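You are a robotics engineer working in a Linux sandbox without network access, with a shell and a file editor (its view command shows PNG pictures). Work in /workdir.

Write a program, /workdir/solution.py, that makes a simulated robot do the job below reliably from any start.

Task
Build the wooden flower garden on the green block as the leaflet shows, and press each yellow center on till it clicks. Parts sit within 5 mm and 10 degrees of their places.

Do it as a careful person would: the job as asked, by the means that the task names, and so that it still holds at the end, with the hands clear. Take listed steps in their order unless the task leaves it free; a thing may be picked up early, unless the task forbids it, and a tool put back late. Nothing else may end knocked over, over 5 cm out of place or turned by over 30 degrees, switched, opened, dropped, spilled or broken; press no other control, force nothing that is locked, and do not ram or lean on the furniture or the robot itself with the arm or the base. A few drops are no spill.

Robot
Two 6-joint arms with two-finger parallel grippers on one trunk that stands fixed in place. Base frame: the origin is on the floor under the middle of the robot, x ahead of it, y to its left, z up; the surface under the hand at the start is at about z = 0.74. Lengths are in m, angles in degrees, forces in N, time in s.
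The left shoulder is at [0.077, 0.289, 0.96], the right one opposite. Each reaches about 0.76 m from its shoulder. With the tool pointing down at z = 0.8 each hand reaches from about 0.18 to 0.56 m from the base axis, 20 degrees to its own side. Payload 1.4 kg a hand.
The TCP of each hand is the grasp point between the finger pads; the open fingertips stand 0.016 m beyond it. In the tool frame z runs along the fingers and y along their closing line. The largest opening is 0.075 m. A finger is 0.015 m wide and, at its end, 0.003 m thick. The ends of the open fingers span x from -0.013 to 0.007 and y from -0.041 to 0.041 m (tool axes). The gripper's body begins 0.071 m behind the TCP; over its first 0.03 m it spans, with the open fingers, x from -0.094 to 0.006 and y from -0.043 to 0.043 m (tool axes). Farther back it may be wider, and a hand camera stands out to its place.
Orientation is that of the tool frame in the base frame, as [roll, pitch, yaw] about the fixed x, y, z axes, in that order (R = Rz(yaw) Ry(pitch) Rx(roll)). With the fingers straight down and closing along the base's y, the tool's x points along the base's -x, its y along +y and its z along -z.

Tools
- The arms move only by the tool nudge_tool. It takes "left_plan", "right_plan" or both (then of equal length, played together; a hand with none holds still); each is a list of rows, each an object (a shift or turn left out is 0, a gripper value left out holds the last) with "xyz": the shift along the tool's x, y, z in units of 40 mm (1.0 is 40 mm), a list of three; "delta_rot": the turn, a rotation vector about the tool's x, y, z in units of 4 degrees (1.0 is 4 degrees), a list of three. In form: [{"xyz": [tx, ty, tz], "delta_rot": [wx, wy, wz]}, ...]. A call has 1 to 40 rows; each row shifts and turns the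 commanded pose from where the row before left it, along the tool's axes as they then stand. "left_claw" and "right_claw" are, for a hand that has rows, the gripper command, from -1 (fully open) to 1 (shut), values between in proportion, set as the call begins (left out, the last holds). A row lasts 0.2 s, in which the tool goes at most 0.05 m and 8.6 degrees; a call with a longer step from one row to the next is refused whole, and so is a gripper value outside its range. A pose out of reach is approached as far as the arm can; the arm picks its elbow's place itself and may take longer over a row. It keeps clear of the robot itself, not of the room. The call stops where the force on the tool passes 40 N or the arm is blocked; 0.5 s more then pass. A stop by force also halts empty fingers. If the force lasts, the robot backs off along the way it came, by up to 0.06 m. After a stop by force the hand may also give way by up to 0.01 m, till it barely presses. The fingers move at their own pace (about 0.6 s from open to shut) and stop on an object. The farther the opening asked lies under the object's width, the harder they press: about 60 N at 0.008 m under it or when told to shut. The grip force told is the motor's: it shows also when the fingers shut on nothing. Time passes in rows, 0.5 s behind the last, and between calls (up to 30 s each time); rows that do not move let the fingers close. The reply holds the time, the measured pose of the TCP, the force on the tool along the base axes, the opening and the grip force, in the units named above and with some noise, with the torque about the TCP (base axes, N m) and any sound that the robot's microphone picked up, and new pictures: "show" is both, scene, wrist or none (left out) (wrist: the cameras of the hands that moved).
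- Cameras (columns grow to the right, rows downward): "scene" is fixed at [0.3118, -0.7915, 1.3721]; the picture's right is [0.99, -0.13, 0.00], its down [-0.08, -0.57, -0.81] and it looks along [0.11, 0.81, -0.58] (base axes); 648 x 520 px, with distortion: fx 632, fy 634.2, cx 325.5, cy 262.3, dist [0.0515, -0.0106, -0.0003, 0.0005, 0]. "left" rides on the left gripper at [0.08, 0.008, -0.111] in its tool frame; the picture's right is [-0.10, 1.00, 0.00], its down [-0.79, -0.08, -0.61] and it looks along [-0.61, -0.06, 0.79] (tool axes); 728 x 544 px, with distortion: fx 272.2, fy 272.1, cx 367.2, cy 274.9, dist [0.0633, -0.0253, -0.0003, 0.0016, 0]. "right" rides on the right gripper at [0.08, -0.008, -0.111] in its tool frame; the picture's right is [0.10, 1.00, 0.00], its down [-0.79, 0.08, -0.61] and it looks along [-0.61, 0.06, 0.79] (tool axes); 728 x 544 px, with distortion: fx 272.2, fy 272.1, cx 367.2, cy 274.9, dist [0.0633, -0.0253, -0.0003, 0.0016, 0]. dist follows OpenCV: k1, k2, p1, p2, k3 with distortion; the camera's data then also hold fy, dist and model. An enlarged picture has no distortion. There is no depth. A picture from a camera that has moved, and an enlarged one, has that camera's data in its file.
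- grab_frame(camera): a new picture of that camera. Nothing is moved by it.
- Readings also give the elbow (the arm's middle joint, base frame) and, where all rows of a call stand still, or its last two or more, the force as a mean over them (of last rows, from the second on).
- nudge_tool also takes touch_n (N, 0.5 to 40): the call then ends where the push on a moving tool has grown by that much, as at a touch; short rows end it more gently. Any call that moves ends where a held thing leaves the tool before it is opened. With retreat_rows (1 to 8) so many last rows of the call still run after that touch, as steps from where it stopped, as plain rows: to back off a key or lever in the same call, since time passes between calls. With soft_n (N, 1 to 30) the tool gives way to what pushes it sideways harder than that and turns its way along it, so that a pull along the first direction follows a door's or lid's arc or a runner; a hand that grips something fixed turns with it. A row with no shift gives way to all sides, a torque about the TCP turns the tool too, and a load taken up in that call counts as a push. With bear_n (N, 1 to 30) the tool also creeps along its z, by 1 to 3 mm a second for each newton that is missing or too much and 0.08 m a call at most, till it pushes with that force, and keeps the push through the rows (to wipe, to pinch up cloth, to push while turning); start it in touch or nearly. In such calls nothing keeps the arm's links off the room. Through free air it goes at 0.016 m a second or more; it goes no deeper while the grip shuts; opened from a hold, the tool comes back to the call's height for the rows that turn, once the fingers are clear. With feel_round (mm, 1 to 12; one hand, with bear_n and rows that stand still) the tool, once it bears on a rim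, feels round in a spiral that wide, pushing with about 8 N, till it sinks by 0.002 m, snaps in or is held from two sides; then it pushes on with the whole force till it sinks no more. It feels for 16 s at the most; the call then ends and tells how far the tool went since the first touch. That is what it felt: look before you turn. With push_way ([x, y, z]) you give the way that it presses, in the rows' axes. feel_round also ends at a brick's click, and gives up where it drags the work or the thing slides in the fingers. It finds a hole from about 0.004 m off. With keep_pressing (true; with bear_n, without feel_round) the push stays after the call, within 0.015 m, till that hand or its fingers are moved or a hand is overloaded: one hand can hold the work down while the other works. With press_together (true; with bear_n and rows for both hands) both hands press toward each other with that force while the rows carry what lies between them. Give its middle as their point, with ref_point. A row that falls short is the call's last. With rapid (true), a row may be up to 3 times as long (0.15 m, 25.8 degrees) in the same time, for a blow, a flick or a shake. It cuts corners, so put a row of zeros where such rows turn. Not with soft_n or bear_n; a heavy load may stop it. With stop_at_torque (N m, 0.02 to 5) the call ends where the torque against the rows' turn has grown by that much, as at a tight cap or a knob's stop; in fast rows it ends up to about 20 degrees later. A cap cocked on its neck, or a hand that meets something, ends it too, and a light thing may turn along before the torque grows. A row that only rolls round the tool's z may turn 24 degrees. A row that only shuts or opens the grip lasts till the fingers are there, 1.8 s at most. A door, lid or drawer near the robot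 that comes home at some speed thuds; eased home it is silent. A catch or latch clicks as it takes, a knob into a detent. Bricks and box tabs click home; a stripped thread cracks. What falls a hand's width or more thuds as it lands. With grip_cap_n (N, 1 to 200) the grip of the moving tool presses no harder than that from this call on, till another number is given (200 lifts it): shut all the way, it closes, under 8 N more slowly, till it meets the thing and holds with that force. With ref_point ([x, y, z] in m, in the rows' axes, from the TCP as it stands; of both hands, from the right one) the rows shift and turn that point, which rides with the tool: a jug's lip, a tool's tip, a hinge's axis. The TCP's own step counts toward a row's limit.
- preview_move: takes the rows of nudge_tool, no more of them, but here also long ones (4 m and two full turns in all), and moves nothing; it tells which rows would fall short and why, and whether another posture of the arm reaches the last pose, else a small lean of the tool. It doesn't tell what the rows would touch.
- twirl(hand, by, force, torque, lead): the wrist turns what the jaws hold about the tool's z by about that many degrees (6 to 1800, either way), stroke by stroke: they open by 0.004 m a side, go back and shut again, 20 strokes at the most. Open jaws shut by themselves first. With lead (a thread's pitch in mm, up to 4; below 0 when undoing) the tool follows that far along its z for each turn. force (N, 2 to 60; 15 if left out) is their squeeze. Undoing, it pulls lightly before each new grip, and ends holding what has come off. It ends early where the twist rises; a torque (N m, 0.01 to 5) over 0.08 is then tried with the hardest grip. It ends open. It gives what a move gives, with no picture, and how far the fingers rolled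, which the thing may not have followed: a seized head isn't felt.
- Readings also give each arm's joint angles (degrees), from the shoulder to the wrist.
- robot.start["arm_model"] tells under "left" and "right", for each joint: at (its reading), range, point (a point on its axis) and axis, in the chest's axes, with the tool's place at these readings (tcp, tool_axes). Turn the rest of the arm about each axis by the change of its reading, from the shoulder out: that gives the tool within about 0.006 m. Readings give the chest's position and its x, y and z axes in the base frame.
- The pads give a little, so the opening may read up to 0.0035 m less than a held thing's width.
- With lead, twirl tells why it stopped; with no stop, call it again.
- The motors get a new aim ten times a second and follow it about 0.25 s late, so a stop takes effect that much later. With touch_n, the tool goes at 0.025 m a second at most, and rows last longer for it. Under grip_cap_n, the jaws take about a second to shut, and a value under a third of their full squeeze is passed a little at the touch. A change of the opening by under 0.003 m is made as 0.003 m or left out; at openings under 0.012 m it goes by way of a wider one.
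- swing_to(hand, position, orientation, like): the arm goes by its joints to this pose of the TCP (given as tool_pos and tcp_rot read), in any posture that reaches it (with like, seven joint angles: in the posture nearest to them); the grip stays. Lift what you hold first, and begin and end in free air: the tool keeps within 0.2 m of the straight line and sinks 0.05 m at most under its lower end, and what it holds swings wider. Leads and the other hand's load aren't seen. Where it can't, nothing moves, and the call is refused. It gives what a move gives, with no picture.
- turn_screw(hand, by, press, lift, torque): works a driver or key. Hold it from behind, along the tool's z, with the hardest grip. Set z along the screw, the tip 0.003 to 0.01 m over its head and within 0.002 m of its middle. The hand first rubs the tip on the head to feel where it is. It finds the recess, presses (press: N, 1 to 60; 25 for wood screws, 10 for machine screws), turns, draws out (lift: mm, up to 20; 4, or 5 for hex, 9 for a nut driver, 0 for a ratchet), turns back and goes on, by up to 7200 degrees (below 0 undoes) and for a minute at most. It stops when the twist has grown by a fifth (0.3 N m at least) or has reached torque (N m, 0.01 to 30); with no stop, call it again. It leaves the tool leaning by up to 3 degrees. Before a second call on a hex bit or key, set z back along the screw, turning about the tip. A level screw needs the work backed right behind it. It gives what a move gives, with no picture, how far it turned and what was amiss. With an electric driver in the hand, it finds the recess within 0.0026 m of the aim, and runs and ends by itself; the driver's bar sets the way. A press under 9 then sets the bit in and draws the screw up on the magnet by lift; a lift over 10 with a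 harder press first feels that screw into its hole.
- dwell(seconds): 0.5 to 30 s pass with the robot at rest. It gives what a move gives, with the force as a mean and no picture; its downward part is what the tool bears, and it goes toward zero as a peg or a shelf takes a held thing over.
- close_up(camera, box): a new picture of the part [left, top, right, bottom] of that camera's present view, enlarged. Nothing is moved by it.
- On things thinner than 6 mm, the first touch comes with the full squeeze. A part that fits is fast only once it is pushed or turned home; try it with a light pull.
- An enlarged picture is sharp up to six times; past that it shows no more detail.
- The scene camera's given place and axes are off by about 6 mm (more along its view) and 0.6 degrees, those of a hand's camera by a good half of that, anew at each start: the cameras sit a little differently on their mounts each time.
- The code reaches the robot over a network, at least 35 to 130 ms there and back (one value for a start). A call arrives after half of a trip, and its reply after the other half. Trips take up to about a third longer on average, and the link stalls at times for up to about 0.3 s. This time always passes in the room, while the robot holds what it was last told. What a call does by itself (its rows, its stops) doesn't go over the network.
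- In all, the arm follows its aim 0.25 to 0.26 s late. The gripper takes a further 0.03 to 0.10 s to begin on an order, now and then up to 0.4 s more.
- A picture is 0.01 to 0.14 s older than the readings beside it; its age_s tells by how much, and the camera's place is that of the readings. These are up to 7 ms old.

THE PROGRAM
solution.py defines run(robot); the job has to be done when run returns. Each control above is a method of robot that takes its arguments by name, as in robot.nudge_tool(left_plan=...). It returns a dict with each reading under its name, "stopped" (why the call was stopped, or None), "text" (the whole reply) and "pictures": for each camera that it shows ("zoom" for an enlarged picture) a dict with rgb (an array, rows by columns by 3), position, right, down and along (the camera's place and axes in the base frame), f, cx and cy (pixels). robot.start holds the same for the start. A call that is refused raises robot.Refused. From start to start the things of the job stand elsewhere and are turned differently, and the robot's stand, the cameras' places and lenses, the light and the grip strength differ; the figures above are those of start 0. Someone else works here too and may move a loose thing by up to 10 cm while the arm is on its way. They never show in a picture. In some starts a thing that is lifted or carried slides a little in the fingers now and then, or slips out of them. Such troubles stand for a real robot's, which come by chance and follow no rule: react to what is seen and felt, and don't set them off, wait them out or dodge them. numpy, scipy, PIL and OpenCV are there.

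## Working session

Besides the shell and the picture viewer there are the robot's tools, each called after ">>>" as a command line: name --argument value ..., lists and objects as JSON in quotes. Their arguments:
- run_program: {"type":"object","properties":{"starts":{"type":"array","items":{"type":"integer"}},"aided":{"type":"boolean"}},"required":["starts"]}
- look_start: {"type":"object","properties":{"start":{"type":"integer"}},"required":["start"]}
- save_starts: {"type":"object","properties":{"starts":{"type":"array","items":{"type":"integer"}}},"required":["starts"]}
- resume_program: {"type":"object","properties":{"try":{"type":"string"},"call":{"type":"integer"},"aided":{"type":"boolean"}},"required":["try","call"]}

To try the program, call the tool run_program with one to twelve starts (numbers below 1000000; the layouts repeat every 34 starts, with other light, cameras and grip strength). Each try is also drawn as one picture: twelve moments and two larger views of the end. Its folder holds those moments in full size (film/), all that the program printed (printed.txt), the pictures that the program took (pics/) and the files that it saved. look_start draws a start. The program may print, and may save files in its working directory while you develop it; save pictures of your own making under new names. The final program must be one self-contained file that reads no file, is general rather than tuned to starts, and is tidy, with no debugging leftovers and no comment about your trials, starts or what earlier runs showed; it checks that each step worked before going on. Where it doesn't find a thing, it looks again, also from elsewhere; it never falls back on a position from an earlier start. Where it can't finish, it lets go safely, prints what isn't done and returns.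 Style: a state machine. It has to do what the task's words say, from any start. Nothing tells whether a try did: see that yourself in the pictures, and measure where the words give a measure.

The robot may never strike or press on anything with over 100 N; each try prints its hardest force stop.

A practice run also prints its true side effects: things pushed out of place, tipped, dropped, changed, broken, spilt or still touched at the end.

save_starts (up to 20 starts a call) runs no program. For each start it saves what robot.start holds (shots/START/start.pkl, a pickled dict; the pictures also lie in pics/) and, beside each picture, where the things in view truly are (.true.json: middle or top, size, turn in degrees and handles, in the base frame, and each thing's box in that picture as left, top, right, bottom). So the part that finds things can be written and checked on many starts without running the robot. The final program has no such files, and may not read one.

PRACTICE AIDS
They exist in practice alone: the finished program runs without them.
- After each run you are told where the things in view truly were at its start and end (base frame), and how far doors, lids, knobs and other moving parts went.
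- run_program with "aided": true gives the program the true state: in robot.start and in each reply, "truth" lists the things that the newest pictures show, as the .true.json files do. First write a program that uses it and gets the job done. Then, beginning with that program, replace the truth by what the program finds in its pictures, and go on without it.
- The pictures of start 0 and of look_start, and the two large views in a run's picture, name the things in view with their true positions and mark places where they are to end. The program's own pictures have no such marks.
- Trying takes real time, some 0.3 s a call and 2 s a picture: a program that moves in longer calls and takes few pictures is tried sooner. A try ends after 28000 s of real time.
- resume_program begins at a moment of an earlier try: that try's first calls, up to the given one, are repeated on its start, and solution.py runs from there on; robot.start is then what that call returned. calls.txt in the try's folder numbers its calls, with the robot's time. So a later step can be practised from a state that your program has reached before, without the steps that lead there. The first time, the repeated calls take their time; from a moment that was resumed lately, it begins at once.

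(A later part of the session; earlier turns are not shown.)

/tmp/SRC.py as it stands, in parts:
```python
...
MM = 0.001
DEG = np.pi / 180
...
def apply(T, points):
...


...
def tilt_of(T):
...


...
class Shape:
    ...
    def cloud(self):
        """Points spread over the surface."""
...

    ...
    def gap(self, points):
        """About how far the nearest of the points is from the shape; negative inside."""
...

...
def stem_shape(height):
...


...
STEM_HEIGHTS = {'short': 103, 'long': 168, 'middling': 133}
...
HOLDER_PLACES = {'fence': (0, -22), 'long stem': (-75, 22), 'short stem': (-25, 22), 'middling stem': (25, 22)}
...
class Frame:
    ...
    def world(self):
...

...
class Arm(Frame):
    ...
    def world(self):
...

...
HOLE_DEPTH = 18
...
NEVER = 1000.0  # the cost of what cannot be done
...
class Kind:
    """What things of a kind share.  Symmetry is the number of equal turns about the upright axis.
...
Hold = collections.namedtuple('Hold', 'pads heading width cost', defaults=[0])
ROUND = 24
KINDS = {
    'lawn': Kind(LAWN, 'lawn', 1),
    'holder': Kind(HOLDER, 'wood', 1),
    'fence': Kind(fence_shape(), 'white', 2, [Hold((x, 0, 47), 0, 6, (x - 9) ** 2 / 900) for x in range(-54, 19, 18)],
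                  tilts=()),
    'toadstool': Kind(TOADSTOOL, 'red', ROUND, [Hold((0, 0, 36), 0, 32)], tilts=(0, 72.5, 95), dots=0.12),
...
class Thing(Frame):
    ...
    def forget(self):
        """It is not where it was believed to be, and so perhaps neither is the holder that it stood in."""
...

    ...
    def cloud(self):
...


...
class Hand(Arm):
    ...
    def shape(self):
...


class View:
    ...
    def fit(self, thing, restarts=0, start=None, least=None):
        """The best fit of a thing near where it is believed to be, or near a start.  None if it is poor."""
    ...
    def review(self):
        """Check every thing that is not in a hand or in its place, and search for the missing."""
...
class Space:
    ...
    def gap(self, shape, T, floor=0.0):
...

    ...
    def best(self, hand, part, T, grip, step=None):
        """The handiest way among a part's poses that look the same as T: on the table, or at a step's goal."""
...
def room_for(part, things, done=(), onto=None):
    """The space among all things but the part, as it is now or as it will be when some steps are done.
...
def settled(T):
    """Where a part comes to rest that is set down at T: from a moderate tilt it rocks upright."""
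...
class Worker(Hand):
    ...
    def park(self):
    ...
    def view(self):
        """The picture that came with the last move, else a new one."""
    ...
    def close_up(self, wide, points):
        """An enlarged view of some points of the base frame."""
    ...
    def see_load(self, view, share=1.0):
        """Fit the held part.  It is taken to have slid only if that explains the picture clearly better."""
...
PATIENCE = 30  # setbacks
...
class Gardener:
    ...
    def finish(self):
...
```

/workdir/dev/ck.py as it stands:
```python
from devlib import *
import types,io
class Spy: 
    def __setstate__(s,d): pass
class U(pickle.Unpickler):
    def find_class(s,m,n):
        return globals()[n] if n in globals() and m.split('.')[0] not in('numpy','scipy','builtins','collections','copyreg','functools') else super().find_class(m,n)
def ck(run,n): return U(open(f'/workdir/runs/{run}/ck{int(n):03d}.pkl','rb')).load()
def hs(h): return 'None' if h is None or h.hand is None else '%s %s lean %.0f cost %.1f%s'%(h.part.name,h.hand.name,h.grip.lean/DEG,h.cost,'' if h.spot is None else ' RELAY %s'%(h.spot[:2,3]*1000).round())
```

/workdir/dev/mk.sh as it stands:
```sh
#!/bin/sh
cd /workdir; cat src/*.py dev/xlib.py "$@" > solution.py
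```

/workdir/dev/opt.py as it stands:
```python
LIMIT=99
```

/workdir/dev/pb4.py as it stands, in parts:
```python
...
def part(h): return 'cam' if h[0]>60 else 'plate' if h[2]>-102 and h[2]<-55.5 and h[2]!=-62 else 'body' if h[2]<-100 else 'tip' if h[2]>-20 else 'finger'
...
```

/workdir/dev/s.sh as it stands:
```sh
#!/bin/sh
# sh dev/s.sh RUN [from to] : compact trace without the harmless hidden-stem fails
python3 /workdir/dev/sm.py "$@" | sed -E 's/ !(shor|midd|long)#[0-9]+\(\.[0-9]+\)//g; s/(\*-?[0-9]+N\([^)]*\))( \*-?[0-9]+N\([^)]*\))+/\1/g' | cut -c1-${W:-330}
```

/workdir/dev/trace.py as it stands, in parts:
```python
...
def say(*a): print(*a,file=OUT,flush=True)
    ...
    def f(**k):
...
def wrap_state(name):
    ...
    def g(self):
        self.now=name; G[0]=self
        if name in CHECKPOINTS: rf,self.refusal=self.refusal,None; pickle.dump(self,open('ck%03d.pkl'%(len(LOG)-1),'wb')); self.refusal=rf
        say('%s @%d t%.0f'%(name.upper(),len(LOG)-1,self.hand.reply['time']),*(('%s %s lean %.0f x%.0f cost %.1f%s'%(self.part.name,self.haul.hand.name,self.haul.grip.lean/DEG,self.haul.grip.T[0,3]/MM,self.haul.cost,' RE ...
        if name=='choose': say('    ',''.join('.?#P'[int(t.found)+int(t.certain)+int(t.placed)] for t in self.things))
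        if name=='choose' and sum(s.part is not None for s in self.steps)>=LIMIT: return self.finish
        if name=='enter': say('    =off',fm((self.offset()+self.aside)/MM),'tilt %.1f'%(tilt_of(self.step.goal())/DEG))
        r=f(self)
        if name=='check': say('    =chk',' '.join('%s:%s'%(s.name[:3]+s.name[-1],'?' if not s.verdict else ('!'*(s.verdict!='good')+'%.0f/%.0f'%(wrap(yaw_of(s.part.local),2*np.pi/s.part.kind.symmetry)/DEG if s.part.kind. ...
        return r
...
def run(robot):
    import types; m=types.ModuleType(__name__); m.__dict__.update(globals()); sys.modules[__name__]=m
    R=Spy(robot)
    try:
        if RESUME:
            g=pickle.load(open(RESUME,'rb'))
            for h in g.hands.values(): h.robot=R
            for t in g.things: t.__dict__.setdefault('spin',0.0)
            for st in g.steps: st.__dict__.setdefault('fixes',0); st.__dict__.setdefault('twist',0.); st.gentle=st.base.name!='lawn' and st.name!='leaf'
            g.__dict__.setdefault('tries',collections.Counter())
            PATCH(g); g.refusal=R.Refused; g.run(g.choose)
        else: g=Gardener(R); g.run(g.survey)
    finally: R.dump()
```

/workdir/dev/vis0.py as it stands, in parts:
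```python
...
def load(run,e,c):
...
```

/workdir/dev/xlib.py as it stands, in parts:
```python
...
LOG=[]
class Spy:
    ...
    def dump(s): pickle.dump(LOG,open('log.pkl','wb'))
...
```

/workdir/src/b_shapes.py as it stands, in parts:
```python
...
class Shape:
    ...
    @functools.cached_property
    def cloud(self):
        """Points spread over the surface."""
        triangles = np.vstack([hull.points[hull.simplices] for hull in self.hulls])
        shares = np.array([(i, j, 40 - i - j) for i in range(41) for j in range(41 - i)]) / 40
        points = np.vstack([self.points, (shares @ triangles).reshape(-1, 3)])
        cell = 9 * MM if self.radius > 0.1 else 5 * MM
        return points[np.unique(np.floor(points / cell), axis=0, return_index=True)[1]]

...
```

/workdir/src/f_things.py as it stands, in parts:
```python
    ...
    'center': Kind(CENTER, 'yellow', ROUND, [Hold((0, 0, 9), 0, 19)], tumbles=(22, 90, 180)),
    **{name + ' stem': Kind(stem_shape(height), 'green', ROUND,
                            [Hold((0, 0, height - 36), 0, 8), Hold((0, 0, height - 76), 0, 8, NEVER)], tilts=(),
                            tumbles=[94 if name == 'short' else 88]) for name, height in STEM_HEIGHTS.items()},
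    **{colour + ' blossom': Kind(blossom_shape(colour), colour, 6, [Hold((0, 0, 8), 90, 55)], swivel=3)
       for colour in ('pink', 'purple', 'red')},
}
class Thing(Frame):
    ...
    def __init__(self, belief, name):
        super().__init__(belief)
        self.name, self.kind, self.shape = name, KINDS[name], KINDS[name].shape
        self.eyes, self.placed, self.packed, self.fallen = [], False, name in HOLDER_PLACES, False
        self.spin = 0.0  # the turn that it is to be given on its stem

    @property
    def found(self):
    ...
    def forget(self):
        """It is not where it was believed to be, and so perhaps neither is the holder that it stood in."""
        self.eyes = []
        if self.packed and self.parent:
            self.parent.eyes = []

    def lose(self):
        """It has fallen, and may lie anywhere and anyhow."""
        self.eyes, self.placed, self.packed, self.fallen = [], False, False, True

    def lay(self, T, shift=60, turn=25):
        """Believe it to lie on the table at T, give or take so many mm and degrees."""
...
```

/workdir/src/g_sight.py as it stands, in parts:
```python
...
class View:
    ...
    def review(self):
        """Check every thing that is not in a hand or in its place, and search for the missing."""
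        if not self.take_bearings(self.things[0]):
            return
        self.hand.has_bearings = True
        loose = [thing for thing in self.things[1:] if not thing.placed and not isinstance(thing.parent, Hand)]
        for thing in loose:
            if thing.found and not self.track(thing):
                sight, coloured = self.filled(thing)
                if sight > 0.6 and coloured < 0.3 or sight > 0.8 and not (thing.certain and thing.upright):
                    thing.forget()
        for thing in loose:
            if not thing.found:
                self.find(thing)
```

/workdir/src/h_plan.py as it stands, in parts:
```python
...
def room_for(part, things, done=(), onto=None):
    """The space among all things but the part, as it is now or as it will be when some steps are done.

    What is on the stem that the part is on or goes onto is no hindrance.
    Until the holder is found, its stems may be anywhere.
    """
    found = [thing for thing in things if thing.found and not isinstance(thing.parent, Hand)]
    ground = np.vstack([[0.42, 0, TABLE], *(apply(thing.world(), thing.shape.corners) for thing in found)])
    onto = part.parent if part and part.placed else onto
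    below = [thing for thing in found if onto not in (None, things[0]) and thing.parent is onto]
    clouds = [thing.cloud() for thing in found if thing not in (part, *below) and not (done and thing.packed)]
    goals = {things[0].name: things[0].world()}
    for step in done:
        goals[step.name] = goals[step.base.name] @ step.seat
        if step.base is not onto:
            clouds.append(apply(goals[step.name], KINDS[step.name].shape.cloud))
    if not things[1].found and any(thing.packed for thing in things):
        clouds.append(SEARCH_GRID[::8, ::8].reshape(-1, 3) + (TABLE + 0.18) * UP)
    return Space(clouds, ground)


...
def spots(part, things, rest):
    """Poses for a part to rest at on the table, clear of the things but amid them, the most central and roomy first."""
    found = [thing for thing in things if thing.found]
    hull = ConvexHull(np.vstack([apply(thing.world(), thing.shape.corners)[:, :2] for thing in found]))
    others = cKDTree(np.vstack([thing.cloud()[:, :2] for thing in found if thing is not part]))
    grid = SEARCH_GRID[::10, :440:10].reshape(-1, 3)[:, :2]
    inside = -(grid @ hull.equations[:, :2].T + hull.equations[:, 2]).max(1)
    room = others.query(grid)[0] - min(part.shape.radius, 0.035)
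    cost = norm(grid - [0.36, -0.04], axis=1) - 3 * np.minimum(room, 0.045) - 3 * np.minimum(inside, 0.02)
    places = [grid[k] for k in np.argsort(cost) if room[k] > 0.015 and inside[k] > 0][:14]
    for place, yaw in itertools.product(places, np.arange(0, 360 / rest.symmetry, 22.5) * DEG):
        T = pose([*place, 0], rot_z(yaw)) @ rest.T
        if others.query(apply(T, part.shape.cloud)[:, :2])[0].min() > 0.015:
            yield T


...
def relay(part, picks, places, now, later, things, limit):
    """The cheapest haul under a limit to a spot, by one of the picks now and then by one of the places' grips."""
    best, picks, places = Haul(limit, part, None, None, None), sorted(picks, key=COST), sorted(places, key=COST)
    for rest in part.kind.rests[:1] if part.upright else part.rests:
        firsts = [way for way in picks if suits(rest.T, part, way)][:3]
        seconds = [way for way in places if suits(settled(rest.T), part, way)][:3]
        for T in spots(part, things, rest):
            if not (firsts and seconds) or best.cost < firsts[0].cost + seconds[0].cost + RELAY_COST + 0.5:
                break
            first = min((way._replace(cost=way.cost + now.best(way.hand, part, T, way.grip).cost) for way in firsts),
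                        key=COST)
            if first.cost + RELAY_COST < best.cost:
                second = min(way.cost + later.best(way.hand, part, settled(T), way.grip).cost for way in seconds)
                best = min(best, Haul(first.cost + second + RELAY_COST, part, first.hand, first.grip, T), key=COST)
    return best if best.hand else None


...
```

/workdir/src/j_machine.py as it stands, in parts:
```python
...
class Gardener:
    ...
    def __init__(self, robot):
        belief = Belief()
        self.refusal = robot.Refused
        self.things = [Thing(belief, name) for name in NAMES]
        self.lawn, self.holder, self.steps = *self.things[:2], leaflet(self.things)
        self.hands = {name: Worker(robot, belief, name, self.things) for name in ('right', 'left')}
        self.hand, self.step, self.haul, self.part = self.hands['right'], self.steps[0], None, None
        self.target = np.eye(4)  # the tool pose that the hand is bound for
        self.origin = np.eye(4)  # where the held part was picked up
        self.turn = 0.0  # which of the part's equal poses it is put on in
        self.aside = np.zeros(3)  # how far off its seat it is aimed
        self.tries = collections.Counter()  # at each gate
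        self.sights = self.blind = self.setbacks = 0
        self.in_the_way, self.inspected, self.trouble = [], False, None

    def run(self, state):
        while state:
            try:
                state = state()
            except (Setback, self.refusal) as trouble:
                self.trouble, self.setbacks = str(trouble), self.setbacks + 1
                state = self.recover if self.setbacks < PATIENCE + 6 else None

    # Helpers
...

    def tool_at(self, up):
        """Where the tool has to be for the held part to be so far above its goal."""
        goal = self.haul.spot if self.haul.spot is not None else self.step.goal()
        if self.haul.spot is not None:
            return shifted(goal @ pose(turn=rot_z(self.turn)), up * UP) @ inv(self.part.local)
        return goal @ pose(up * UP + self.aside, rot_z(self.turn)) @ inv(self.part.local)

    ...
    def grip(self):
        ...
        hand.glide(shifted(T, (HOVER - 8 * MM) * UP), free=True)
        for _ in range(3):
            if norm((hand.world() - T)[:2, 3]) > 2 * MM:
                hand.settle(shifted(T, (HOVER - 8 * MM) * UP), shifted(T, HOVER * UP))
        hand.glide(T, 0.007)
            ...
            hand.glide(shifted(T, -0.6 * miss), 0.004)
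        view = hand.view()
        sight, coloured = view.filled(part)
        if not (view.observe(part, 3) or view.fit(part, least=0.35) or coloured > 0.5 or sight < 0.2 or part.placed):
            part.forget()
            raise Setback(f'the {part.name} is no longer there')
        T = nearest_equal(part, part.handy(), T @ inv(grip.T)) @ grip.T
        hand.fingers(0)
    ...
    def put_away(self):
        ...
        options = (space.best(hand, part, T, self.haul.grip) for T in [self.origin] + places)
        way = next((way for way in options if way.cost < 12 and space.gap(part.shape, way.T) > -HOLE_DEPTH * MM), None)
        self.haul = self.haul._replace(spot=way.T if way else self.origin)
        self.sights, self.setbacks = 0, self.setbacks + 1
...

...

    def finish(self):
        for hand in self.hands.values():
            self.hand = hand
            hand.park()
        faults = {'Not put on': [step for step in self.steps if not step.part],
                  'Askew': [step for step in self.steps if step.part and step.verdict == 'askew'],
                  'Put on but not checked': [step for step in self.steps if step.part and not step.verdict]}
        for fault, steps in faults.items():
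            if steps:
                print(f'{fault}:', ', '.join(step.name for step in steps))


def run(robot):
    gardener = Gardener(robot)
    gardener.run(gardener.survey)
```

```bash
cd /workdir; export OMP_NUM_THREADS=1; cp -r src /tmp/src_ctx11; python3 - <<'E'
from dev.ed import *
sub(G,'''                if sight > 0.6 and coloured < 0.3 or sight > 0.8 and not (thing.certain and thing.upright):
                    thing.forget()
''','''                gone = sight > 0.6 and coloured < 0.3 and not self.fit(thing, least=0.45)  # glare spares the outline
                if gone or sight > 0.8 and not (thing.certain and thing.upright):
                    thing.forget()
''')
sub(F,'''        self.spin = 0.0  # the turn that it is to be given on its stem
''','''        self.spin = 0.0  # the turn that it is to be given on its stem
        self.last_seen = np.zeros((0, 3))  # the room that is kept clear while it is missing
''')
sub(F,'''        """It is not where it was believed to be, and so perhaps neither is the holder that it stood in."""
        self.eyes = []
''','''        """It is not where it was believed to be, and so perhaps neither is the holder that it stood in."""
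        self.eyes, self.last_seen = [], self.cloud() if self.certain else self.last_seen
''')
sub(F,'''        self.eyes, self.placed, self.packed, self.fallen = [], False, False, True
''','''        self.eyes, self.placed, self.packed, self.fallen = [], False, False, True
        self.last_seen = np.zeros((0, 3))
''')
sub(F,'''    def cloud(self):
        return apply(self.world(), self.shape.cloud)
''','''    def cloud(self):
        return apply(self.world(), self.shape.cloud) if self.eyes else self.last_seen
''')
sub(H,'''    clouds = [thing.cloud() for thing in found if thing not in (part, *below) and not (done and thing.packed)]
''','''    clouds = [thing.cloud() for thing in things
              if thing not in (part, *below) and not isinstance(thing.parent, Hand) and not (done and thing.packed)]
''')
sub(H,'''    others = cKDTree(np.vstack([thing.cloud()[:, :2] for thing in found if thing is not part]))
''','''    others = cKDTree(np.vstack([thing.cloud()[:, :2] for thing in things if thing is not part]))
''')
sub(H,'''                second = min(way.cost + later.best(way.hand, part, settled(T), way.grip).cost for way in seconds)
''','''                second = min(way.cost + later.best(way.hand, part, settled(T), way.grip).cost for way in seconds)
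                second = min(second, 60) if part.fallen else second  # any free spot is better than a tight one
''')
sub(F,'''    **{name + ' stem': Kind(stem_shape(height), 'green', ROUND,
                            [Hold((0, 0, height - 36), 0, 8), Hold((0, 0, height - 76), 0, 8, NEVER)], tilts=(),
                            tumbles=[94 if name == 'short' else 88]) for name, height in STEM_HEIGHTS.items()},
''','''    **{name + ' stem': Kind(stem_shape(height), 'green', ROUND,
                            [Hold((0, 0, height - 36), 0, 8)]
                            + [Hold((0, 0, z), 0, 8, NEVER) for z in (12, height - 76, height - 24)],
                            tilts=(), tumbles=[94 if name == 'short' else 88]) for name, height in STEM_HEIGHTS.items()},
''')
sub(J,'''        view = hand.view()
        view.review()
        hand.see_load(hand.close_up(view, apply(part.world(), part.shape.corners)))
''','''        view = hand.view()
        view.review()
        if not part.packed and room_for(part, self.things).gap(part.shape, spot) < 0:
            return self.put_away
        hand.see_load(hand.close_up(view, apply(part.world(), part.shape.corners)))
''')
E
grep -n "origin" src/*.py; cat dev/np.py; ls runs/032_start2/ck* runs/032_start33/ck* | tr '\n' ' '
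```

```text
src/c_vision.py:110:    """Outline of a convex lump from the origin: corner numbers and outward plane normals."""
src/j_machine.py:33:        self.origin = np.eye(4)  # where the held part was picked up
src/j_machine.py:295:        self.origin = part.handy()
src/j_machine.py:466:        options = (space.best(hand, part, T, self.haul.grip) for T in [self.origin] + places)
src/j_machine.py:468:        self.haul = self.haul._replace(spot=way.T if way else self.origin)
# why no plan: np.py RUN N name
from ck import *
run,n,name=sys.argv[1:4]; g=ck(run,n); L=pickle.load(open(f'/workdir/runs/{run}/log.pkl','rb'))
TN={'toadstool':'wooden toadstool','center':'flower center','leaf':'leaf pair'}
tr=[(m,t['centre'],t['yaw'],t['tilt']) for m,e in enumerate(L) for t in e.get('truth') or [] if t['name']==TN.get(name,name) and m<=int(n)+3]; print('truth',tr[-1])
step=[s for s in g.steps if s.name==name and not s.part][0]; part=[t for t in g.things if t.name==name and not t.placed][0]
print(part.found,len(part.eyes),(apply(part.world(),part.shape.middle)*1000).round(),'axis',part.world()[:3,2].round(2))
if part.found:
    picks=list(ways(room_for(part,g.things),g.able_hands(),part,part.handy())); places=list(ways(room_for(part,g.things,onto=step.base),g.able_hands(),part,step.goal(),step))
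    for W in(picks,places): print(' '.join('%s%d:%.0f'%(w.hand.name[0],round(w.grip.lean/DEG),w.cost) for w in W if w.cost<NEVER))
    t=time.time(); print(hs(plan(step,part,g.able_hands(),g.things)),time.time()-t)
runs/032_start2/ck010.pkl runs/032_start2/ck034.pkl runs/032_start2/ck053.pkl runs/032_start2/ck068.pkl runs/032_start2/ck072.pkl runs/032_start2/ck074.pkl runs/032_start2/ck076.pkl runs/032_start2/ck078.pkl runs/032_start33/ck010.pkl runs/032_start33/ck034.pkl runs/032_start33/ck058.pkl runs/032_start33/ck083.pkl runs/032_start33/ck098.pkl runs/032_start33/ck115.pkl runs/032_start33/ck121.pkl runs/032_start33/ck126.pkl runs/032_start33/ck128.pkl 
```

```bash
cd /workdir; export OMP_NUM_THREADS=1; python3 - <<'E'
from dev.ed import *
sub(F,"if self.eyes else self.last_seen","if self.found else self.last_seen")
sub(J,'''        if not part.packed and room_for(part, self.things).gap(part.shape, spot) < 0:
            return self.put_away
''','''        if not self.vacant(spot):
            return self.put_away
''')
sub(J,'''        way = next((way for way in options if way.cost < 12 and space.gap(part.shape, way.T) > -HOLE_DEPTH * MM), None)
''','''        way = next((way for way in options if way.cost < 12 and self.vacant(way.T)), None)
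''')
sub(J,'''    def tool_at(self, up):
''','''    def vacant(self, T):
        """Whether the held part has room at T.  Upright, a stem or the fence goes back into the holder."""
        stands = self.part.name in HOLDER_PLACES and tilt_of(T) < 25 * DEG
        return stands or room_for(self.part, self.things).gap(self.part.shape, T) > 0

    def tool_at(self, up):
''')
sub('/workdir/dev/ck.py',"def ck(run,n): return U(open(f'/workdir/runs/{run}/ck{int(n):03d}.pkl','rb')).load()",
"""def ck(run,n):
    g=U(open(f'/workdir/runs/{run}/ck{int(n):03d}.pkl','rb')).load()
    for t in g.things: t.kind=KINDS[t.name]; t.shape=t.kind.shape; t.__dict__.setdefault('last_seen',np.zeros((0,3)))
    return g""")
E
awk 'length>120' src/*.py; grep -h -E "^(APPROACH|RECOVER|SEARCH|FINISH)" runs/032_start2/trace.txt | tail -8;  grep -h -E "^(APPROACH|RECOVER|SEARCH|FINISH)" runs/032_start33/trace.txt | tail -8
```

```text
                            tilts=(), tumbles=[94 if name == 'short' else 88]) for name, height in STEM_HEIGHTS.items()},
APPROACH @34 t96 toadstool right lean 8 x-1 cost 1.0
APPROACH @53 t123 long stem right lean 15 x-3 cost 0.3
RECOVER @65 t145 the long stem has slipped out of the fingers
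SEARCH @68 t147
SEARCH @72 t158
SEARCH @74 t167
SEARCH @76 t178
FINISH @78 t188
APPROACH @58 t133 long stem right lean 22 x-4 cost 0.7
APPROACH @83 t172 middling stem right lean 15 x-3 cost 0.3
RECOVER @95 t194 the middling stem has slipped out of the fingers
SEARCH @98 t197
SEARCH @115 t264
SEARCH @121 t297
SEARCH @126 t322
FINISH @128 t328
```

```bash
cd /workdir; export OMP_NUM_THREADS=1; python3 - <<'E'
from dev.ed import *
cut(F,"    **{name + ' stem': Kind(","    **{colour + ' blossom'",'''    **{name + ' stem': Kind(stem_shape(height), 'green', ROUND, tilts=(), tumbles=[94 if name == 'short' else 88],
                            holds=[Hold((0, 0, height - 36), 0, 8),
                                   *(Hold((0, 0, z), 0, 8, NEVER) for z in (12, height - 76, height - 24))])
       for name, height in STEM_HEIGHTS.items()},
''')
E
python3 dev/np.py 032_start2 72 "long stem"; python3 dev/np.py 032_start33 115 "middling stem"
```

```text
truth (75, [0.318, -0.251, 0.746], 90.0, 88)
True 2 [ 321.00 -252.00  746.00] axis [-1.00  0.04  0.03]
r-108:2 r-90:0 r-72:1 r-56:4 r-48:6 r-108:5 r-90:2 r-72:3
r-34:21 r-26:10 r-17:2 r-8:2 r0:1 r8:0 r15:0 r22:1 r29:1 r35:2 r41:4 r48:11 r54:13 r-72:41 r-56:28 r-48:25 r-41:23 r63:16 r72:21 l-34:22 l-26:10 l-17:3 l-8:2 l0:2 l8:1 l15:0 l22:1 l29:1 l35:2 l41:3 l48:10 l54:12 l-72:39 l-56:28 l-48:25 l-41:23 l63:14 l72:17
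long stem right lean -108 cost 24.1 RELAY [ 432.00  102.00] 5.130945444107056
truth (118, [0.379, -0.131, 0.747], -10.0, 87)
True 1 [ 428.00 -146.00  752.00] axis [-0.40 -0.89 -0.20]
r-127:4 r-108:0 r-90:0 r-72:1 r-108:0 r-90:0 r-72:0 r-56:1 r-48:7 r-127:4 r-108:0 r-90:0 r-72:0 r-56:3 r90:6 r-127:3 r-108:0 r-90:0 r-72:1 l-127:1 l-108:2 l-90:3 l90:2 l108:1 l142:1 l-127:2 l-108:4 l-90:4 l90:4 l108:2 l142:2
r-34:21 r-26:10 r-17:2 r-8:1 r0:1 r8:0 r15:0 r22:1 r29:1 r35:2 r41:4 r48:11 r54:13 r-56:28 r-48:25 r-41:23 r63:16 r72:20 l-34:23 l-26:11 l-17:3 l-8:3 l0:3 l15:1 l22:1 l29:2 l35:3 l41:4 l48:11 l54:12 l-56:30 l-48:27 l-41:25 l63:15 l72:18
middling stem right lean -90 cost 64.4 RELAY [ 507.00 -113.00] 9.452465534210205
```

```bash
cd /workdir; export OMP_NUM_THREADS=1; cat dev/drop.py; sh dev/mk.sh dev/trace.py dev/opt.py; timeout 560 python3 dev/mock.py 2 2>&1 | tail -5; sh dev/mk.sh dev/trace.py dev/opt.py dev/drop.py
```

```text
# dev only: lets a part fall during the carry, to practise the recovery
PLANS={0:{'toadstool':.3,'pink blossom':.5},2:{'long stem':.3,'leaf':.4},5:{'short stem':.5,'center':.85},6:{'middling stem':.8,'red blossom':.85},7:{'leaf':.85,'purple blossom':.3},9:{'center':.4,'toadstool':.8}}
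DROPS={}
_send2=Arm.send
def send2(self,aims,still=0,**o):
    g=G[0]
    if g and g.now=='carry' and self.load and self.load.name in DROPS and len(aims)>4:
        k=max(1,int(len(aims)*DROPS.pop(self.load.name))); say('    DROP',self.load.name)
        _send2(self,aims[:k]); _send2(self,[],3,**self.claw(FULL_OPENING)); _send2(self,[],4,**self.claw(0)); self.aim,self.adrift=self.told,True
        return False
    return _send2(self,aims,still,**o)
Arm.send=send2
_run2=run
def run(robot):
    lawn=[t for t in robot.start.get('truth',[]) if t['name']=='lawn block']
    for s,c in LAWNS.items():
        if lawn and abs(np.array(lawn[0]['centre'][:2])-c).max()<.002: DROPS.update(PLANS.get(s,{}))
    say('    drops',DROPS); _run2(robot)
LAWNS= {0: [0.384, -0.113], 1: [0.247, -0.252], 2: [0.339, -0.107], 3: [0.312, -0.093], 4: [0.32, -0.136], 5: [0.421, -0.092], 6: [0.324, -0.187], 7: [0.41, -0.141], 8: [0.395, -0.106], 9: [0.33, -0.175], 10: [0.388, -0.031], 11: [0.303, -0.12], 12: [0.401, -0.123], 13: [0.313, -0.243], 14: [0.39, -0.232], 15: [0.288, -0.194], 16: [0.43, -0.193], 17: [0.338, -0.1], 18: [0.463, -0.16], 19: [0.306, -0.164], 20: [0.42, -0.24], 21: [0.287, -0.169], 22: [0.238, -0.236], 23: [0.442, -0.235], 24: [0.255, -0.162], 25: [0.248, -0.202], 26: [0.404, -0.153], 27: [0.33, -0.257], 28: [0.342, -0.078], 29: [0.43, -0.125], 30: [0.307, -0.077], 31: [0.282, -0.101], 32: [0.345, -0.172], 33: [0.314, -0.039]}
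PLANS={0:{'toadstool':.3,'pink blossom':.4},2:{'long stem':.4,'leaf':.3},6:{'middling stem':.8,'red blossom':.6},31:{'short stem':.35,'center':.3},32:{'long stem':.3,'purple blossom':.5},33:{'middling stem':.4,'leaf':.5}}
Not put on: center
calls 308 sim 595 real 141
[('lon', 0, 28, -18), ('mid', 75, 28, -18), ('sho', -75, 28, -18), ('fen', -35, -34, -18), ('pin', -75, 28, 67), ('pur', 1, 28, 132), ('red', 75, 28, 97), ('toa', 76, -31, -18), ('lea', -75, 28, 25), ('lea', 75, 28, 55), ('lea', 0, 28, 90), ('cen', -76, 29, 76), ('cen', -13, 44, 111), ('cen', 74, 29, 106)]
```

```bash
cd /workdir; awk 'length>120' src/*.py; grep -c "last_seen" solution.py; grep -c "def send2" solution.py; python3 -m py_compile solution.py && echo compiled; ls runs | tail -8
```

```text
4
1
compiled
032_start32
032_start33
032_start6
mock0
mock1
mock18
mock2
mock4
```

>>> run_program --starts '[2,33]' --aided true

```text
start 2: the program ran to its end; ended at 259 s after 118 calls; force stops 0; side effects: none; picture: runs/033_start2/film.png
truly, at the start (base frame, m): lawn block middle [0.339, -0.107, 0.753], turned 78.0 degrees; short stem middle [0.349, -0.348, 0.797], turned 167.0 degrees; leaf pair middle [0.272, 0.177, 0.744], turned -33.0 degrees; pink blossom middle [0.333, 0.095, 0.744], turned 175.0 degrees; long stem middle [0.398, -0.359, 0.83], turned 167.0 degrees; leaf pair middle [0.469, 0.035, 0.744], turned -5.0 degrees; purple blossom middle [0.508, 0.139, 0.744], turned -9.0 degrees; middling stem middle [0.3, -0.337, 0.812], turned 167.0 degrees; leaf pair middle [0.572, -0.25, 0.744], turned -111.0 degrees; red blossom middle [0.477, -0.125, 0.744], turned 140.0 degrees; picket fence middle [0.334, -0.3, 0.776], turned 167.0 degrees; wooden toadstool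 middle [0.475, -0.267, 0.766], turned -6.0 degrees; flower center middle [0.393, 0.047, 0.748], turned 43.0 degrees; flower center middle [0.272, 0.261, 0.748], turned -152.0 degrees; flower center middle [0.496, -0.029, 0.748], turned 4.0 degrees; stem block middle [0.329, -0.321, 0.752], turned 167.0 degrees
truly, at the end (base frame, m): lawn block middle [0.339, -0.107, 0.753], turned 78.0 degrees; short stem middle [0.349, -0.347, 0.797], turned 168.0 degrees; leaf pair middle [0.272, 0.177, 0.744], turned -33.0 degrees; pink blossom middle [0.333, 0.095, 0.744], turned 175.0 degrees; long stem middle [0.297, -0.263, 0.746], turned -104.0 degrees; leaf pair middle [0.469, 0.035, 0.744], turned -5.0 degrees; purple blossom middle [0.508, 0.139, 0.744], turned -9.0 degrees; middling stem middle [0.301, -0.336, 0.812], turned 168.0 degrees; leaf pair middle [0.572, -0.25, 0.744], turned -111.0 degrees; red blossom middle [0.477, -0.125, 0.744], turned 140.0 degrees; picket fence middle [0.366, -0.148, 0.778], turned -102.0 degrees; wooden toadstool middle [0.385, -0.039, 0.774], turned 39.0 degrees; flower center middle [0.393, 0.047, 0.748], turned 43.0 degrees; flower center middle [0.272, 0.261, 0.748], turned -152.0 degrees; flower center middle [0.496, -0.029, 0.748], turned 4.0 degrees; worn pad middle [0.25, 0.345, 0.744], turned 180.0 degrees
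Not put on: long stem, middling stem, short stem, leaf, leaf, leaf, pink blossom, red blossom, purple blossom, center, center, center

start 33: the program ran to its end; ended at 1111 s after 561 calls; force stops 0; side effects: none; picture: runs/033_start33/film.png
truly, at the start (base frame, m): lawn block middle [0.314, -0.039, 0.753], turned -90.0 degrees; short stem middle [0.436, -0.309, 0.797], turned -174.0 degrees; leaf pair middle [0.412, 0.147, 0.744], turned 165.0 degrees; pink blossom middle [0.5, 0.28, 0.744], turned 96.0 degrees; long stem middle [0.485, -0.304, 0.83], turned -174.0 degrees; leaf pair middle [0.355, 0.22, 0.744], turned -110.0 degrees; purple blossom middle [0.548, 0.143, 0.744], turned -98.0 degrees; middling stem middle [0.386, -0.315, 0.812], turned -174.0 degrees; leaf pair middle [0.225, -0.197, 0.744], turned 175.0 degrees; red blossom middle [0.418, -0.024, 0.744], turned 162.0 degrees; picket fence middle [0.406, -0.268, 0.776], turned -174.0 degrees; wooden toadstool middle [0.338, -0.378, 0.766], turned 66.0 degrees; flower center middle [0.51, -0.011, 0.748], turned -3.0 degrees; flower center middle [0.443, 0.071, 0.748], turned 160.0 degrees; flower center middle [0.208, 0.024, 0.748], turned 27.0 degrees; stem block middle [0.408, -0.29, 0.752], turned -174.0 degrees
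truly, at the end (base frame, m): lawn block middle [0.314, -0.039, 0.753], turned -90.0 degrees; short stem middle [0.341, 0.036, 0.799], turned -147.0 degrees; leaf pair middle [0.342, -0.115, 0.825], turned 91.0 degrees; pink blossom middle [0.341, 0.036, 0.837], turned 31.0 degrees; long stem middle [0.344, -0.037, 0.832], turned -152.0 degrees; leaf pair middle [0.34, 0.036, 0.795], turned -89.0 degrees; purple blossom middle [0.347, -0.035, 0.902], turned -151.0 degrees; middling stem middle [0.342, -0.115, 0.814], turned 84.0 degrees; leaf pair middle [0.345, -0.037, 0.861], turned -88.0 degrees; red blossom middle [0.341, -0.115, 0.867], turned 151.0 degrees; picket fence middle [0.278, -0.004, 0.778], turned -90.0 degrees; wooden toadstool middle [0.283, -0.115, 0.774], turned 176.0 degrees; flower center middle [0.342, -0.115, 0.881], turned -29.0 degrees; flower center middle [0.341, 0.036, 0.851], turned -179.0 degrees; flower center middle [0.348, -0.035, 0.916], turned -36.0 degrees; worn pad middle [0.25, 0.395, 0.744], turned 180.0 degrees
```

```bash
cd /workdir; awk '/^RECOVER/{p=1} p' runs/033_start2/trace.txt | grep -v -E "^    #" | cut -c1-200 | head -90; awk '/^RECOVER/{p=1} p' runs/033_start2/trace.txt | grep -E "^    #.* fit long" | cut -c1-160 | head -30
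```

```text
RECOVER @99 t186 the long stem has slipped out of the fingers
CHOOSE @102 t188
     ##.##P###P######
SEARCH @102 t188
CHOOSE @106 t200
     #####P###P######
SEARCH @106 t200
CHOOSE @108 t210
     #####P###P######
SEARCH @108 t210
CHOOSE @111 t227
     #####P###P######
SEARCH @111 t227
CHOOSE @117 t256
     #####P###P######
FINISH @117 t256
    #105 fit long stem f272 sup 0.71 n37 d[0.8 1.8 -3.1 1.0 -1.0 -1.4] s[7.34 1.17 1.61 0.71 5.18 7.84]
    #105 fit long stem f272 sup 0.71 n37 d[0.8 1.8 -3.1 1.0 -1.0 -1.4] s[7.39 1.19 1.61 0.72 5.21 7.84]
    #106 fit long stem f272 sup 0.68 n32 d[-2.6 0.1 -0.4 0.1 1.8 0.9] s[4.16 0.96 0.35 0.40 1.73 7.76]
    #106 fit long stem f272 sup 0.68 n32 d[-0.5 -0.1 -0.0 -0.0 0.2 0.7] s[4.04 0.96 0.35 0.40 1.68 7.78]
    #107 fit long stem f272 sup 0.82 n78 d[2.0 -0.4 0.1 -0.1 -0.6 0.0] s[0.61 0.34 0.31 0.16 0.30 7.04]
    #108 fit long stem f956 sup 0.89 n305 d[-0.2 -0.6 0.3 -0.1 -0.1 8.0] s[0.27 0.23 0.10 0.27 0.33 5.95]
    #108 fit long stem f956 sup 0.88 n303 d[-0.1 4.0 0.2 1.0 0.1 -2.3] s[0.31 0.22 0.10 0.23 0.32 6.18]
    #108 fit long stem f956 sup 0.88 n302 d[-0.1 -0.5 0.3 -0.1 -0.2 5.8] s[0.27 0.23 0.10 0.27 0.33 6.61]
    #110 fit long stem f272 sup 0.74 n74 d[0.0 -0.1 -0.1 -0.0 0.3 -0.1] s[0.40 0.39 0.27 0.29 0.30 6.03]
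    #111 fit long stem f845 sup 0.88 n274 d[0.0 0.3 -0.2 0.2 0.0 0.2] s[0.28 0.28 0.11 0.25 0.25 6.13]
    #111 fit long stem f845 sup 0.91 n283 d[-0.4 7.0 -4.9 0.9 0.4 -2.3] s[0.21 0.30 0.10 0.29 0.20 6.82]
    #111 fit long stem f845 sup 0.91 n284 d[-0.4 7.0 -4.9 1.0 0.4 -1.6] s[0.21 0.30 0.10 0.30 0.21 6.82]
    #112 fit long stem f272 sup 0.73 n58 d[-2.9 1.4 -0.3 -0.8 1.3 -1.5] s[2.22 2.54 0.76 2.36 2.03 7.73]
    #112 fit long stem f272 sup 0.70 n55 d[-1.2 3.4 -0.0 0.3 0.3 -1.1] s[2.59 2.98 1.16 2.76 2.40 7.83]
    #113 fit long stem f1208 sup 0.89 n279 d[0.6 2.1 -0.2 0.7 -0.2 0.2] s[0.50 0.51 0.33 0.50 0.49 6.41]
    #113 fit long stem f1208 sup 0.91 n284 d[-0.6 5.5 -0.2 1.1 0.1 4.4] s[0.49 0.54 0.34 0.53 0.48 5.35]
    #113 fit long stem f1208 sup 0.89 n279 d[-0.5 5.5 -0.2 1.1 0.1 2.8] s[0.51 0.51 0.33 0.50 0.51 4.70]
    #116 fit long stem f272 sup 0.69 n37 d[1.8 1.3 -2.8 0.9 -1.5 -0.8] s[7.41 1.14 1.73 0.69 5.19 7.89]
    #116 fit long stem f272 sup 0.69 n37 d[1.7 1.3 -2.8 1.0 -1.5 -1.5] s[7.46 1.16 1.72 0.70 5.23 7.81]
    #116 fit long stem f272 sup 0.70 n37 d[0.8 -0.0 0.3 -0.1 -1.0 -0.7] s[6.79 1.03 1.78 0.62 4.82 7.86]
    #117 fit long stem f272 sup 0.71 n34 d[-3.3 0.3 -0.6 0.2 2.7 0.8] s[4.14 0.88 0.32 0.37 1.77 7.74]
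    #117 fit long stem f272 sup 0.72 n34 d[-1.6 0.1 -0.1 0.1 0.8 0.9] s[3.82 0.87 0.35 0.36 1.59 7.76]
```

```bash
cd /workdir; export OMP_NUM_THREADS=1; grep -E "^[A-Z]|DROP" runs/033_start2/trace.txt | cut -c1-90 | sed -n 1,45p | tr '\n' ';'; echo; python3 dev/np.py 033_start2 108 "long stem"; rm -f dev/t1.png; python3 dev/fv.py -w 720 033_start2:107 033_start2:110 >/dev/null
```

```text
SURVEY @0 t0;CHOOSE @10 t51;CHOOSE @10 t51;CHOOSE @10 t51;CHOOSE @10 t51;CHOOSE @10 t51;CHOOSE @10 t51;CHOOSE @10 t51;CHOOSE @10 t51;CHOOSE @10 t51;CHOOSE @10 t51;APPROACH @10 t51 fence right lean 8 x17 cost 2.0;GRIP @13 t64;CARRY @20 t76;SIGHT @21 t80;LINE_UP @22 t80;ENTER @28 t86;BACK_OUT @42 t105;CARRY @43 t106;SIGHT @44 t108;LINE_UP @45 t108;ENTER @49 t111;RELEASE @54 t118;CHECK @56 t122;CHOOSE @57 t122;APPROACH @57 t122 toadstool right lean 8 x-1 cost 1.0;GRIP @59 t127;CARRY @64 t135;SIGHT @65 t139;LINE_UP @66 t139;ENTER @70 t142;RELEASE @84 t161;CHECK @86 t164;CHOOSE @87 t164;APPROACH @87 t164 long stem right lean 15 x-3 cost 0.4;GRIP @89 t170;CARRY @96 t180;    DROP long stem;RECOVER @99 t186 the long stem has slipped out of the fingers;CHOOSE @102 t188;SEARCH @102 t188;CHOOSE @106 t200;SEARCH @106 t200;CHOOSE @108 t210;SEARCH @108 t210;
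truth (111, [0.297, -0.263, 0.746], -104.0, 88)
True 4 [ 301.00 -264.00  747.00] axis [-0.96  0.26  0.03]

r-34:21 r-26:10 r-17:2 r-8:2 r0:1 r8:0 r15:0 r22:1 r29:1 r35:2 r41:4 r48:11 r54:13 r-72:41 r-56:28 r-48:25 r-41:23 r63:16 r72:21 l-34:22 l-26:10 l-17:3 l-8:2 l0:2 l8:1 l15:0 l22:1 l29:1 l35:2 l41:3 l48:10 l54:12 l-72:39 l-56:28 l-48:25 l-41:23 l63:14 l72:17
long stem right lean 15 cost 1000.2 4.6731061935424805
```

View /workdir/dev/t1.png

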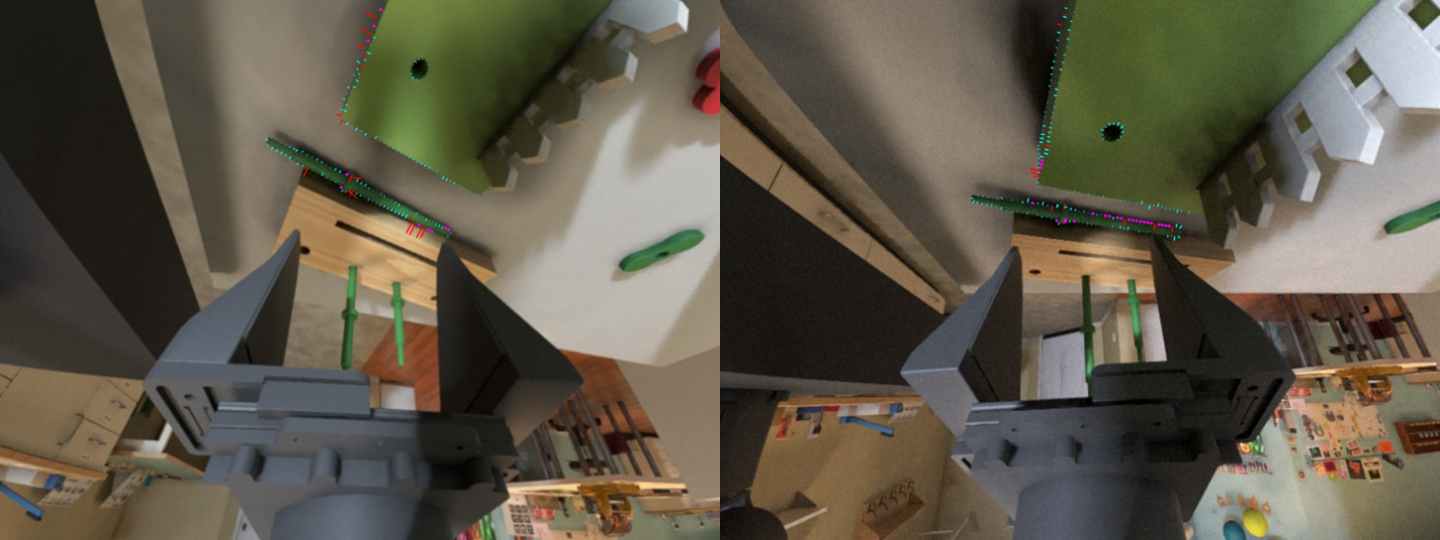

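```bash
cd /workdir; export OMP_NUM_THREADS=1; python3 - <<'E'
from dev.ed import *
sub(J,"        self.refusal = robot.Refused\n","")
sub(J,'''            except (Setback, self.refusal) as trouble:
                self.trouble, self.setbacks = str(trouble), self.setbacks + 1
                state = self.recover if self.setbacks < PATIENCE + 6 else None
''','''            except Exception as trouble:  # a refused call or a senseless picture is a setback like any other
                self.trouble, self.setbacks = str(trouble), self.setbacks + 1
                state = self.recover if self.setbacks < PATIENCE + 6 else self.report
''')
cut(J,"    def finish(self):","def run(robot):",'''    def finish(self):
        """Take both hands clear of the garden."""
        for hand in self.hands.values():
            self.hand = hand
            hand.park()
        return self.report

    def report(self):
        """Tell what is not done, if anything."""
        faults = {'Not put on': [step for step in self.steps if not step.part],
                  'Askew': [step for step in self.steps if step.part and step.verdict == 'askew'],
                  'Put on but not checked': [step for step in self.steps if step.part and not step.verdict]}
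        for fault, steps in faults.items():
            if steps:
                print(f'{fault}:', ', '.join(step.name for step in steps))
        if any(faults.values()) and self.trouble:
            print('The last setback:', self.trouble)


''')
T='/workdir/dev/trace.py'
sub(T,"rf,self.refusal=self.refusal,None; pickle.dump(self,open('ck%03d.pkl'%(len(LOG)-1),'wb')); self.refusal=rf","pickle.dump(self,open('ck%03d.pkl'%(len(LOG)-1),'wb'))")
sub(T,"        r=f(self)\n","        try: r=f(self)\n        except Setback: raise\n        except Exception:\n            import traceback; say('CRASH',traceback.format_exc()); raise\n")
sub(T,"PATCH(g); g.refusal=R.Refused;","[t.__dict__.setdefault('last_seen',np.zeros((0,3))) for t in g.things]; PATCH(g);")
E
cat dev/odd.sh; sh dev/mk.sh dev/trace.py dev/opt.py; timeout 560 python3 dev/mock.py 4 2>&1 | tail -4 | cut -c1-300; grep -c CRASH runs/mock4/trace.txt
```

```text
#!/bin/sh
# notable lines of all runs with a prefix
for r in /workdir/runs/$1*; do n=$(basename $r); echo "== $n $(grep -E '^(Not put|Askew|Put on)' $r/printed.txt | head -2 | tr '\n' ' ') $(grep -i 'hardest' $r/printed.txt)"; W=${W:-260} sh /workdir/dev/s.sh $n | grep -E 'RECOVER|STRAIGHT|PUT_AWAY|SEARCH|LET_GO|STOP|X .*X |: *$|thud' | sed -E 's/ I@[0-9]+ \{[^}!?]*\}//g'; done
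  File "/workdir/dev/mock.py", line 16, in __init__
    x=[x for x in TR if x['name']==TN.get(nm,nm)][0]; TR.remove(x); s.th.append([nm,pose([*x['centre'][:2],x['foot_top_z'][nm in('lawn','holder')]],rot_z(x['yaw']*DEG))])
      ~~~~~~~~~~~~~~~~~~~~~~~~~~~~~~~~~~~~~~~~~~~^^^
IndexError: list index out of rangegrep: runs/mock4/trace.txt: No such file or directory
```

```bash
cd /workdir; export OMP_NUM_THREADS=1; timeout 560 python3 dev/mock.py 2 2>&1 | tail -4 | cut -c1-300; grep -c CRASH runs/mock2/trace.txt; sed -i 's/RECOVER|STRAIGHT/CRASH|RECOVER|STRAIGHT/' dev/odd.sh; cat runs/033_start33/printed.txt; ls runs/033_start33 | grep -v -E "^(i[0-9]|ck)"; df -h /workdir | tail -1
```

```text
Not put on: center
calls 308 sim 595 real 151
[('lon', 0, 28, -18), ('mid', 75, 28, -18), ('sho', -75, 28, -18), ('fen', -35, -34, -18), ('pin', -75, 28, 67), ('pur', 1, 28, 132), ('red', 75, 28, 97), ('toa', 76, -31, -18), ('lea', -75, 28, 25), ('lea', 75, 28, 55), ('lea', 0, 28, 90), ('cen', -76, 29, 76), ('cen', -13, 44, 111), ('cen', 74, 29
0
calls.txt
film
film.png
log.pkl
pics
printed.txt
solution.py
trace.txt
/dev/vda        252G   16G   66G  20% /
```

```bash
cd /workdir; export OMP_NUM_THREADS=1; cat > dev/lean.py <<'E'
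import pickle,glob,sys,numpy as np
np.set_printoptions(precision=1,suppress=True,floatmode='fixed',linewidth=200)
for r in sorted(sum((glob.glob('/workdir/runs/%s*'%p) for p in sys.argv[1:]),[])):
    try: L=pickle.load(open(r+'/log.pkl','rb'))
    except Exception: continue
    lawn=None; seq=[]; last={}
    for n,e in enumerate(L):
        T=e.get('truth') or []
        for t in T:
            if t['name']=='lawn block': lawn=t
        if not lawn: continue
        a=np.radians(lawn['yaw']); R=np.array([[np.cos(a),np.sin(a)],[-np.sin(a),np.cos(a)]])
        for t in T:
            p=R@(np.array(t['centre'][:2])-lawn['centre'][:2])*1000
            for k,(x,z) in {'L':(0,.902),'M':(75,.867),'S':(-75,.837)}.items():
                if 'blossom' in t['name'] and abs(t['centre'][2]-z)<.002 and abs(p[0]-x)<15: last['b'+k]=np.hypot(*(p-[x,28]))
                if 'center' in t['name'] and abs(t['centre'][2]-z-.014)<.002 and abs(p[0]-x)<15: last['c'+k]=np.hypot(*(p-[x,28]))
            if t['name']=='long stem' and abs(t['centre'][2]-.832)<.0015 and np.hypot(*(p-[0,28]))<8: seq.append(t.get('tilt',0))
    print(r.split('/')[-1],' '.join('%s %.1f'%(k,last[k]) for k in sorted(last)),'| long tilt',[v for i,v in enumerate(seq) if i==0 or v!=seq[i-1]][:14])
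E
python3 dev/lean.py 027 028 029 033 | cut -c1-200; python3 - <<'E'
import pickle
L=pickle.load(open('/workdir/runs/033_start33/log.pkl','rb'))
print([t for t in [e for e in L if e.get('truth')][-1]['truth'] if 'stem' in t['name'] or 'purple' in t['name']][:3])
E
```

```text
027_start13 bL 0.9 bM 0.9 bS 1.7 cL 0.8 cM 0.1 cS 0.7 | long tilt [1, 0, 2, 0, 2, 0, 1, 0]
027_start16 bL 4.5 bM 0.4 bS 0.9 cL 4.5 cM 0.4 cS 0.9 | long tilt [0, 1, 2, 1, 2]
027_start17 bL 1.1 bM 0.6 bS 0.6 cM 0.6 cS 0.6 | long tilt [0, 1, 0, 1, 0]
027_start18 bL 0.7 bM 1.2 bS 0.5 cL 0.5 cM 1.2 cS 0.5 | long tilt [0, 1, 0, 1, 0, 3, 0, 1, 0, 1, 0, 1, 2, 3]
027_start19 bL 0.5 bM 1.2 bS 0.4 cL 0.5 cM 0.5 cS 0.4 | long tilt [0, 1, 0, 2, 0, 1, 0, 1, 0, 1, 0, 1, 0, 1]
027_start30 bL 0.5 bM 0.4 bS 0.5 cL 0.5 cM 0.7 cS 0.5 | long tilt [0, 2, 1, 0, 3, 1, 0, 4, 0, 2, 3, 4, 0, 1]
028_start17 bL 1.1 bM 0.6 bS 0.6 cL 0.5 cM 0.6 cS 0.6 | long tilt [0]
029_start20 bL 0.0 bM 1.0 bS 0.0 cL 0.0 cM 1.0 cS 0.0 | long tilt [0, 2, 1, 0, 3, 0, 3, 0, 1, 0, 1, 0, 1, 0]
029_start22 bL 0.5 bM 0.9 bS 0.6 cL 0.5 cM 0.9 cS 0.8 | long tilt [0, 2, 1, 0, 1, 0]
029_start23 bL 1.1 bM 5.2 bS 1.2 cL 1.1 cM 6.0 cS 0.4 | long tilt [0, 2, 1, 0, 1, 0, 1, 0, 1, 0, 1, 0, 1, 0]
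029_start24 bL 0.4 bM 0.4 bS 0.9 cL 0.4 cM 0.4 cS 0.9 | long tilt [0, 2, 1, 0, 3, 1, 0, 4, 0, 4, 0, 1, 0, 3]
029_start26 bL 1.5 bM 0.9 bS 0.5 cL 1.0 cM 0.9 cS 0.5 | long tilt [0, 1, 0, 1, 0, 1, 0, 1, 0, 1, 0, 1, 0, 1]
029_start27 bL 1.0 bM 1.1 bS 0.3 cL 1.0 cM 1.1 cS 0.3 | long tilt [0, 3, 2, 4, 2, 3, 5, 2, 3, 6, 3, 5, 2, 5]
029_start28 bL 0.3 bM 1.4 bS 0.7 cL 0.3 cM 0.4 cS 0.7 | long tilt [0, 1, 0, 3, 1, 0, 2, 1, 0, 1, 0, 1, 0]
029_start29 bL 0.5 bM 0.6 bS 1.4 cL 0.5 cM 0.6 cS 1.4 | long tilt [1, 0, 2, 1, 0, 1, 0, 1, 0, 2, 0, 1, 0, 1]
033_start2  | long tilt []
033_start33 bL 6.4 bM 1.4 bS 1.0 cL 7.2 cM 1.0 cS 1.0 | long tilt [0, 1, 2, 1, 2, 3]
[{'name': 'short stem', 'centre': [0.341, 0.036, 0.799], 'size': [0.014, 0.014, 0.103], 'yaw': -147.0, 'tilt': 0, 'foot_top_z': [0.748, 0.851]}, {'name': 'long stem', 'centre': [0.344, -0.037, 0.832], 'size': [0.014, 0.014, 0.168], 'yaw': -152.0, 'tilt': 3, 'foot_top_z': [0.748, 0.916]}, {'name': 'purple blossom', 'centre': [0.347, -0.035, 0.902], 'size': [0.055, 0.05, 0.009], 'yaw': -151.0, 'tilt': 3, 'foot_top_z': [0.897, 0.908]}]
```

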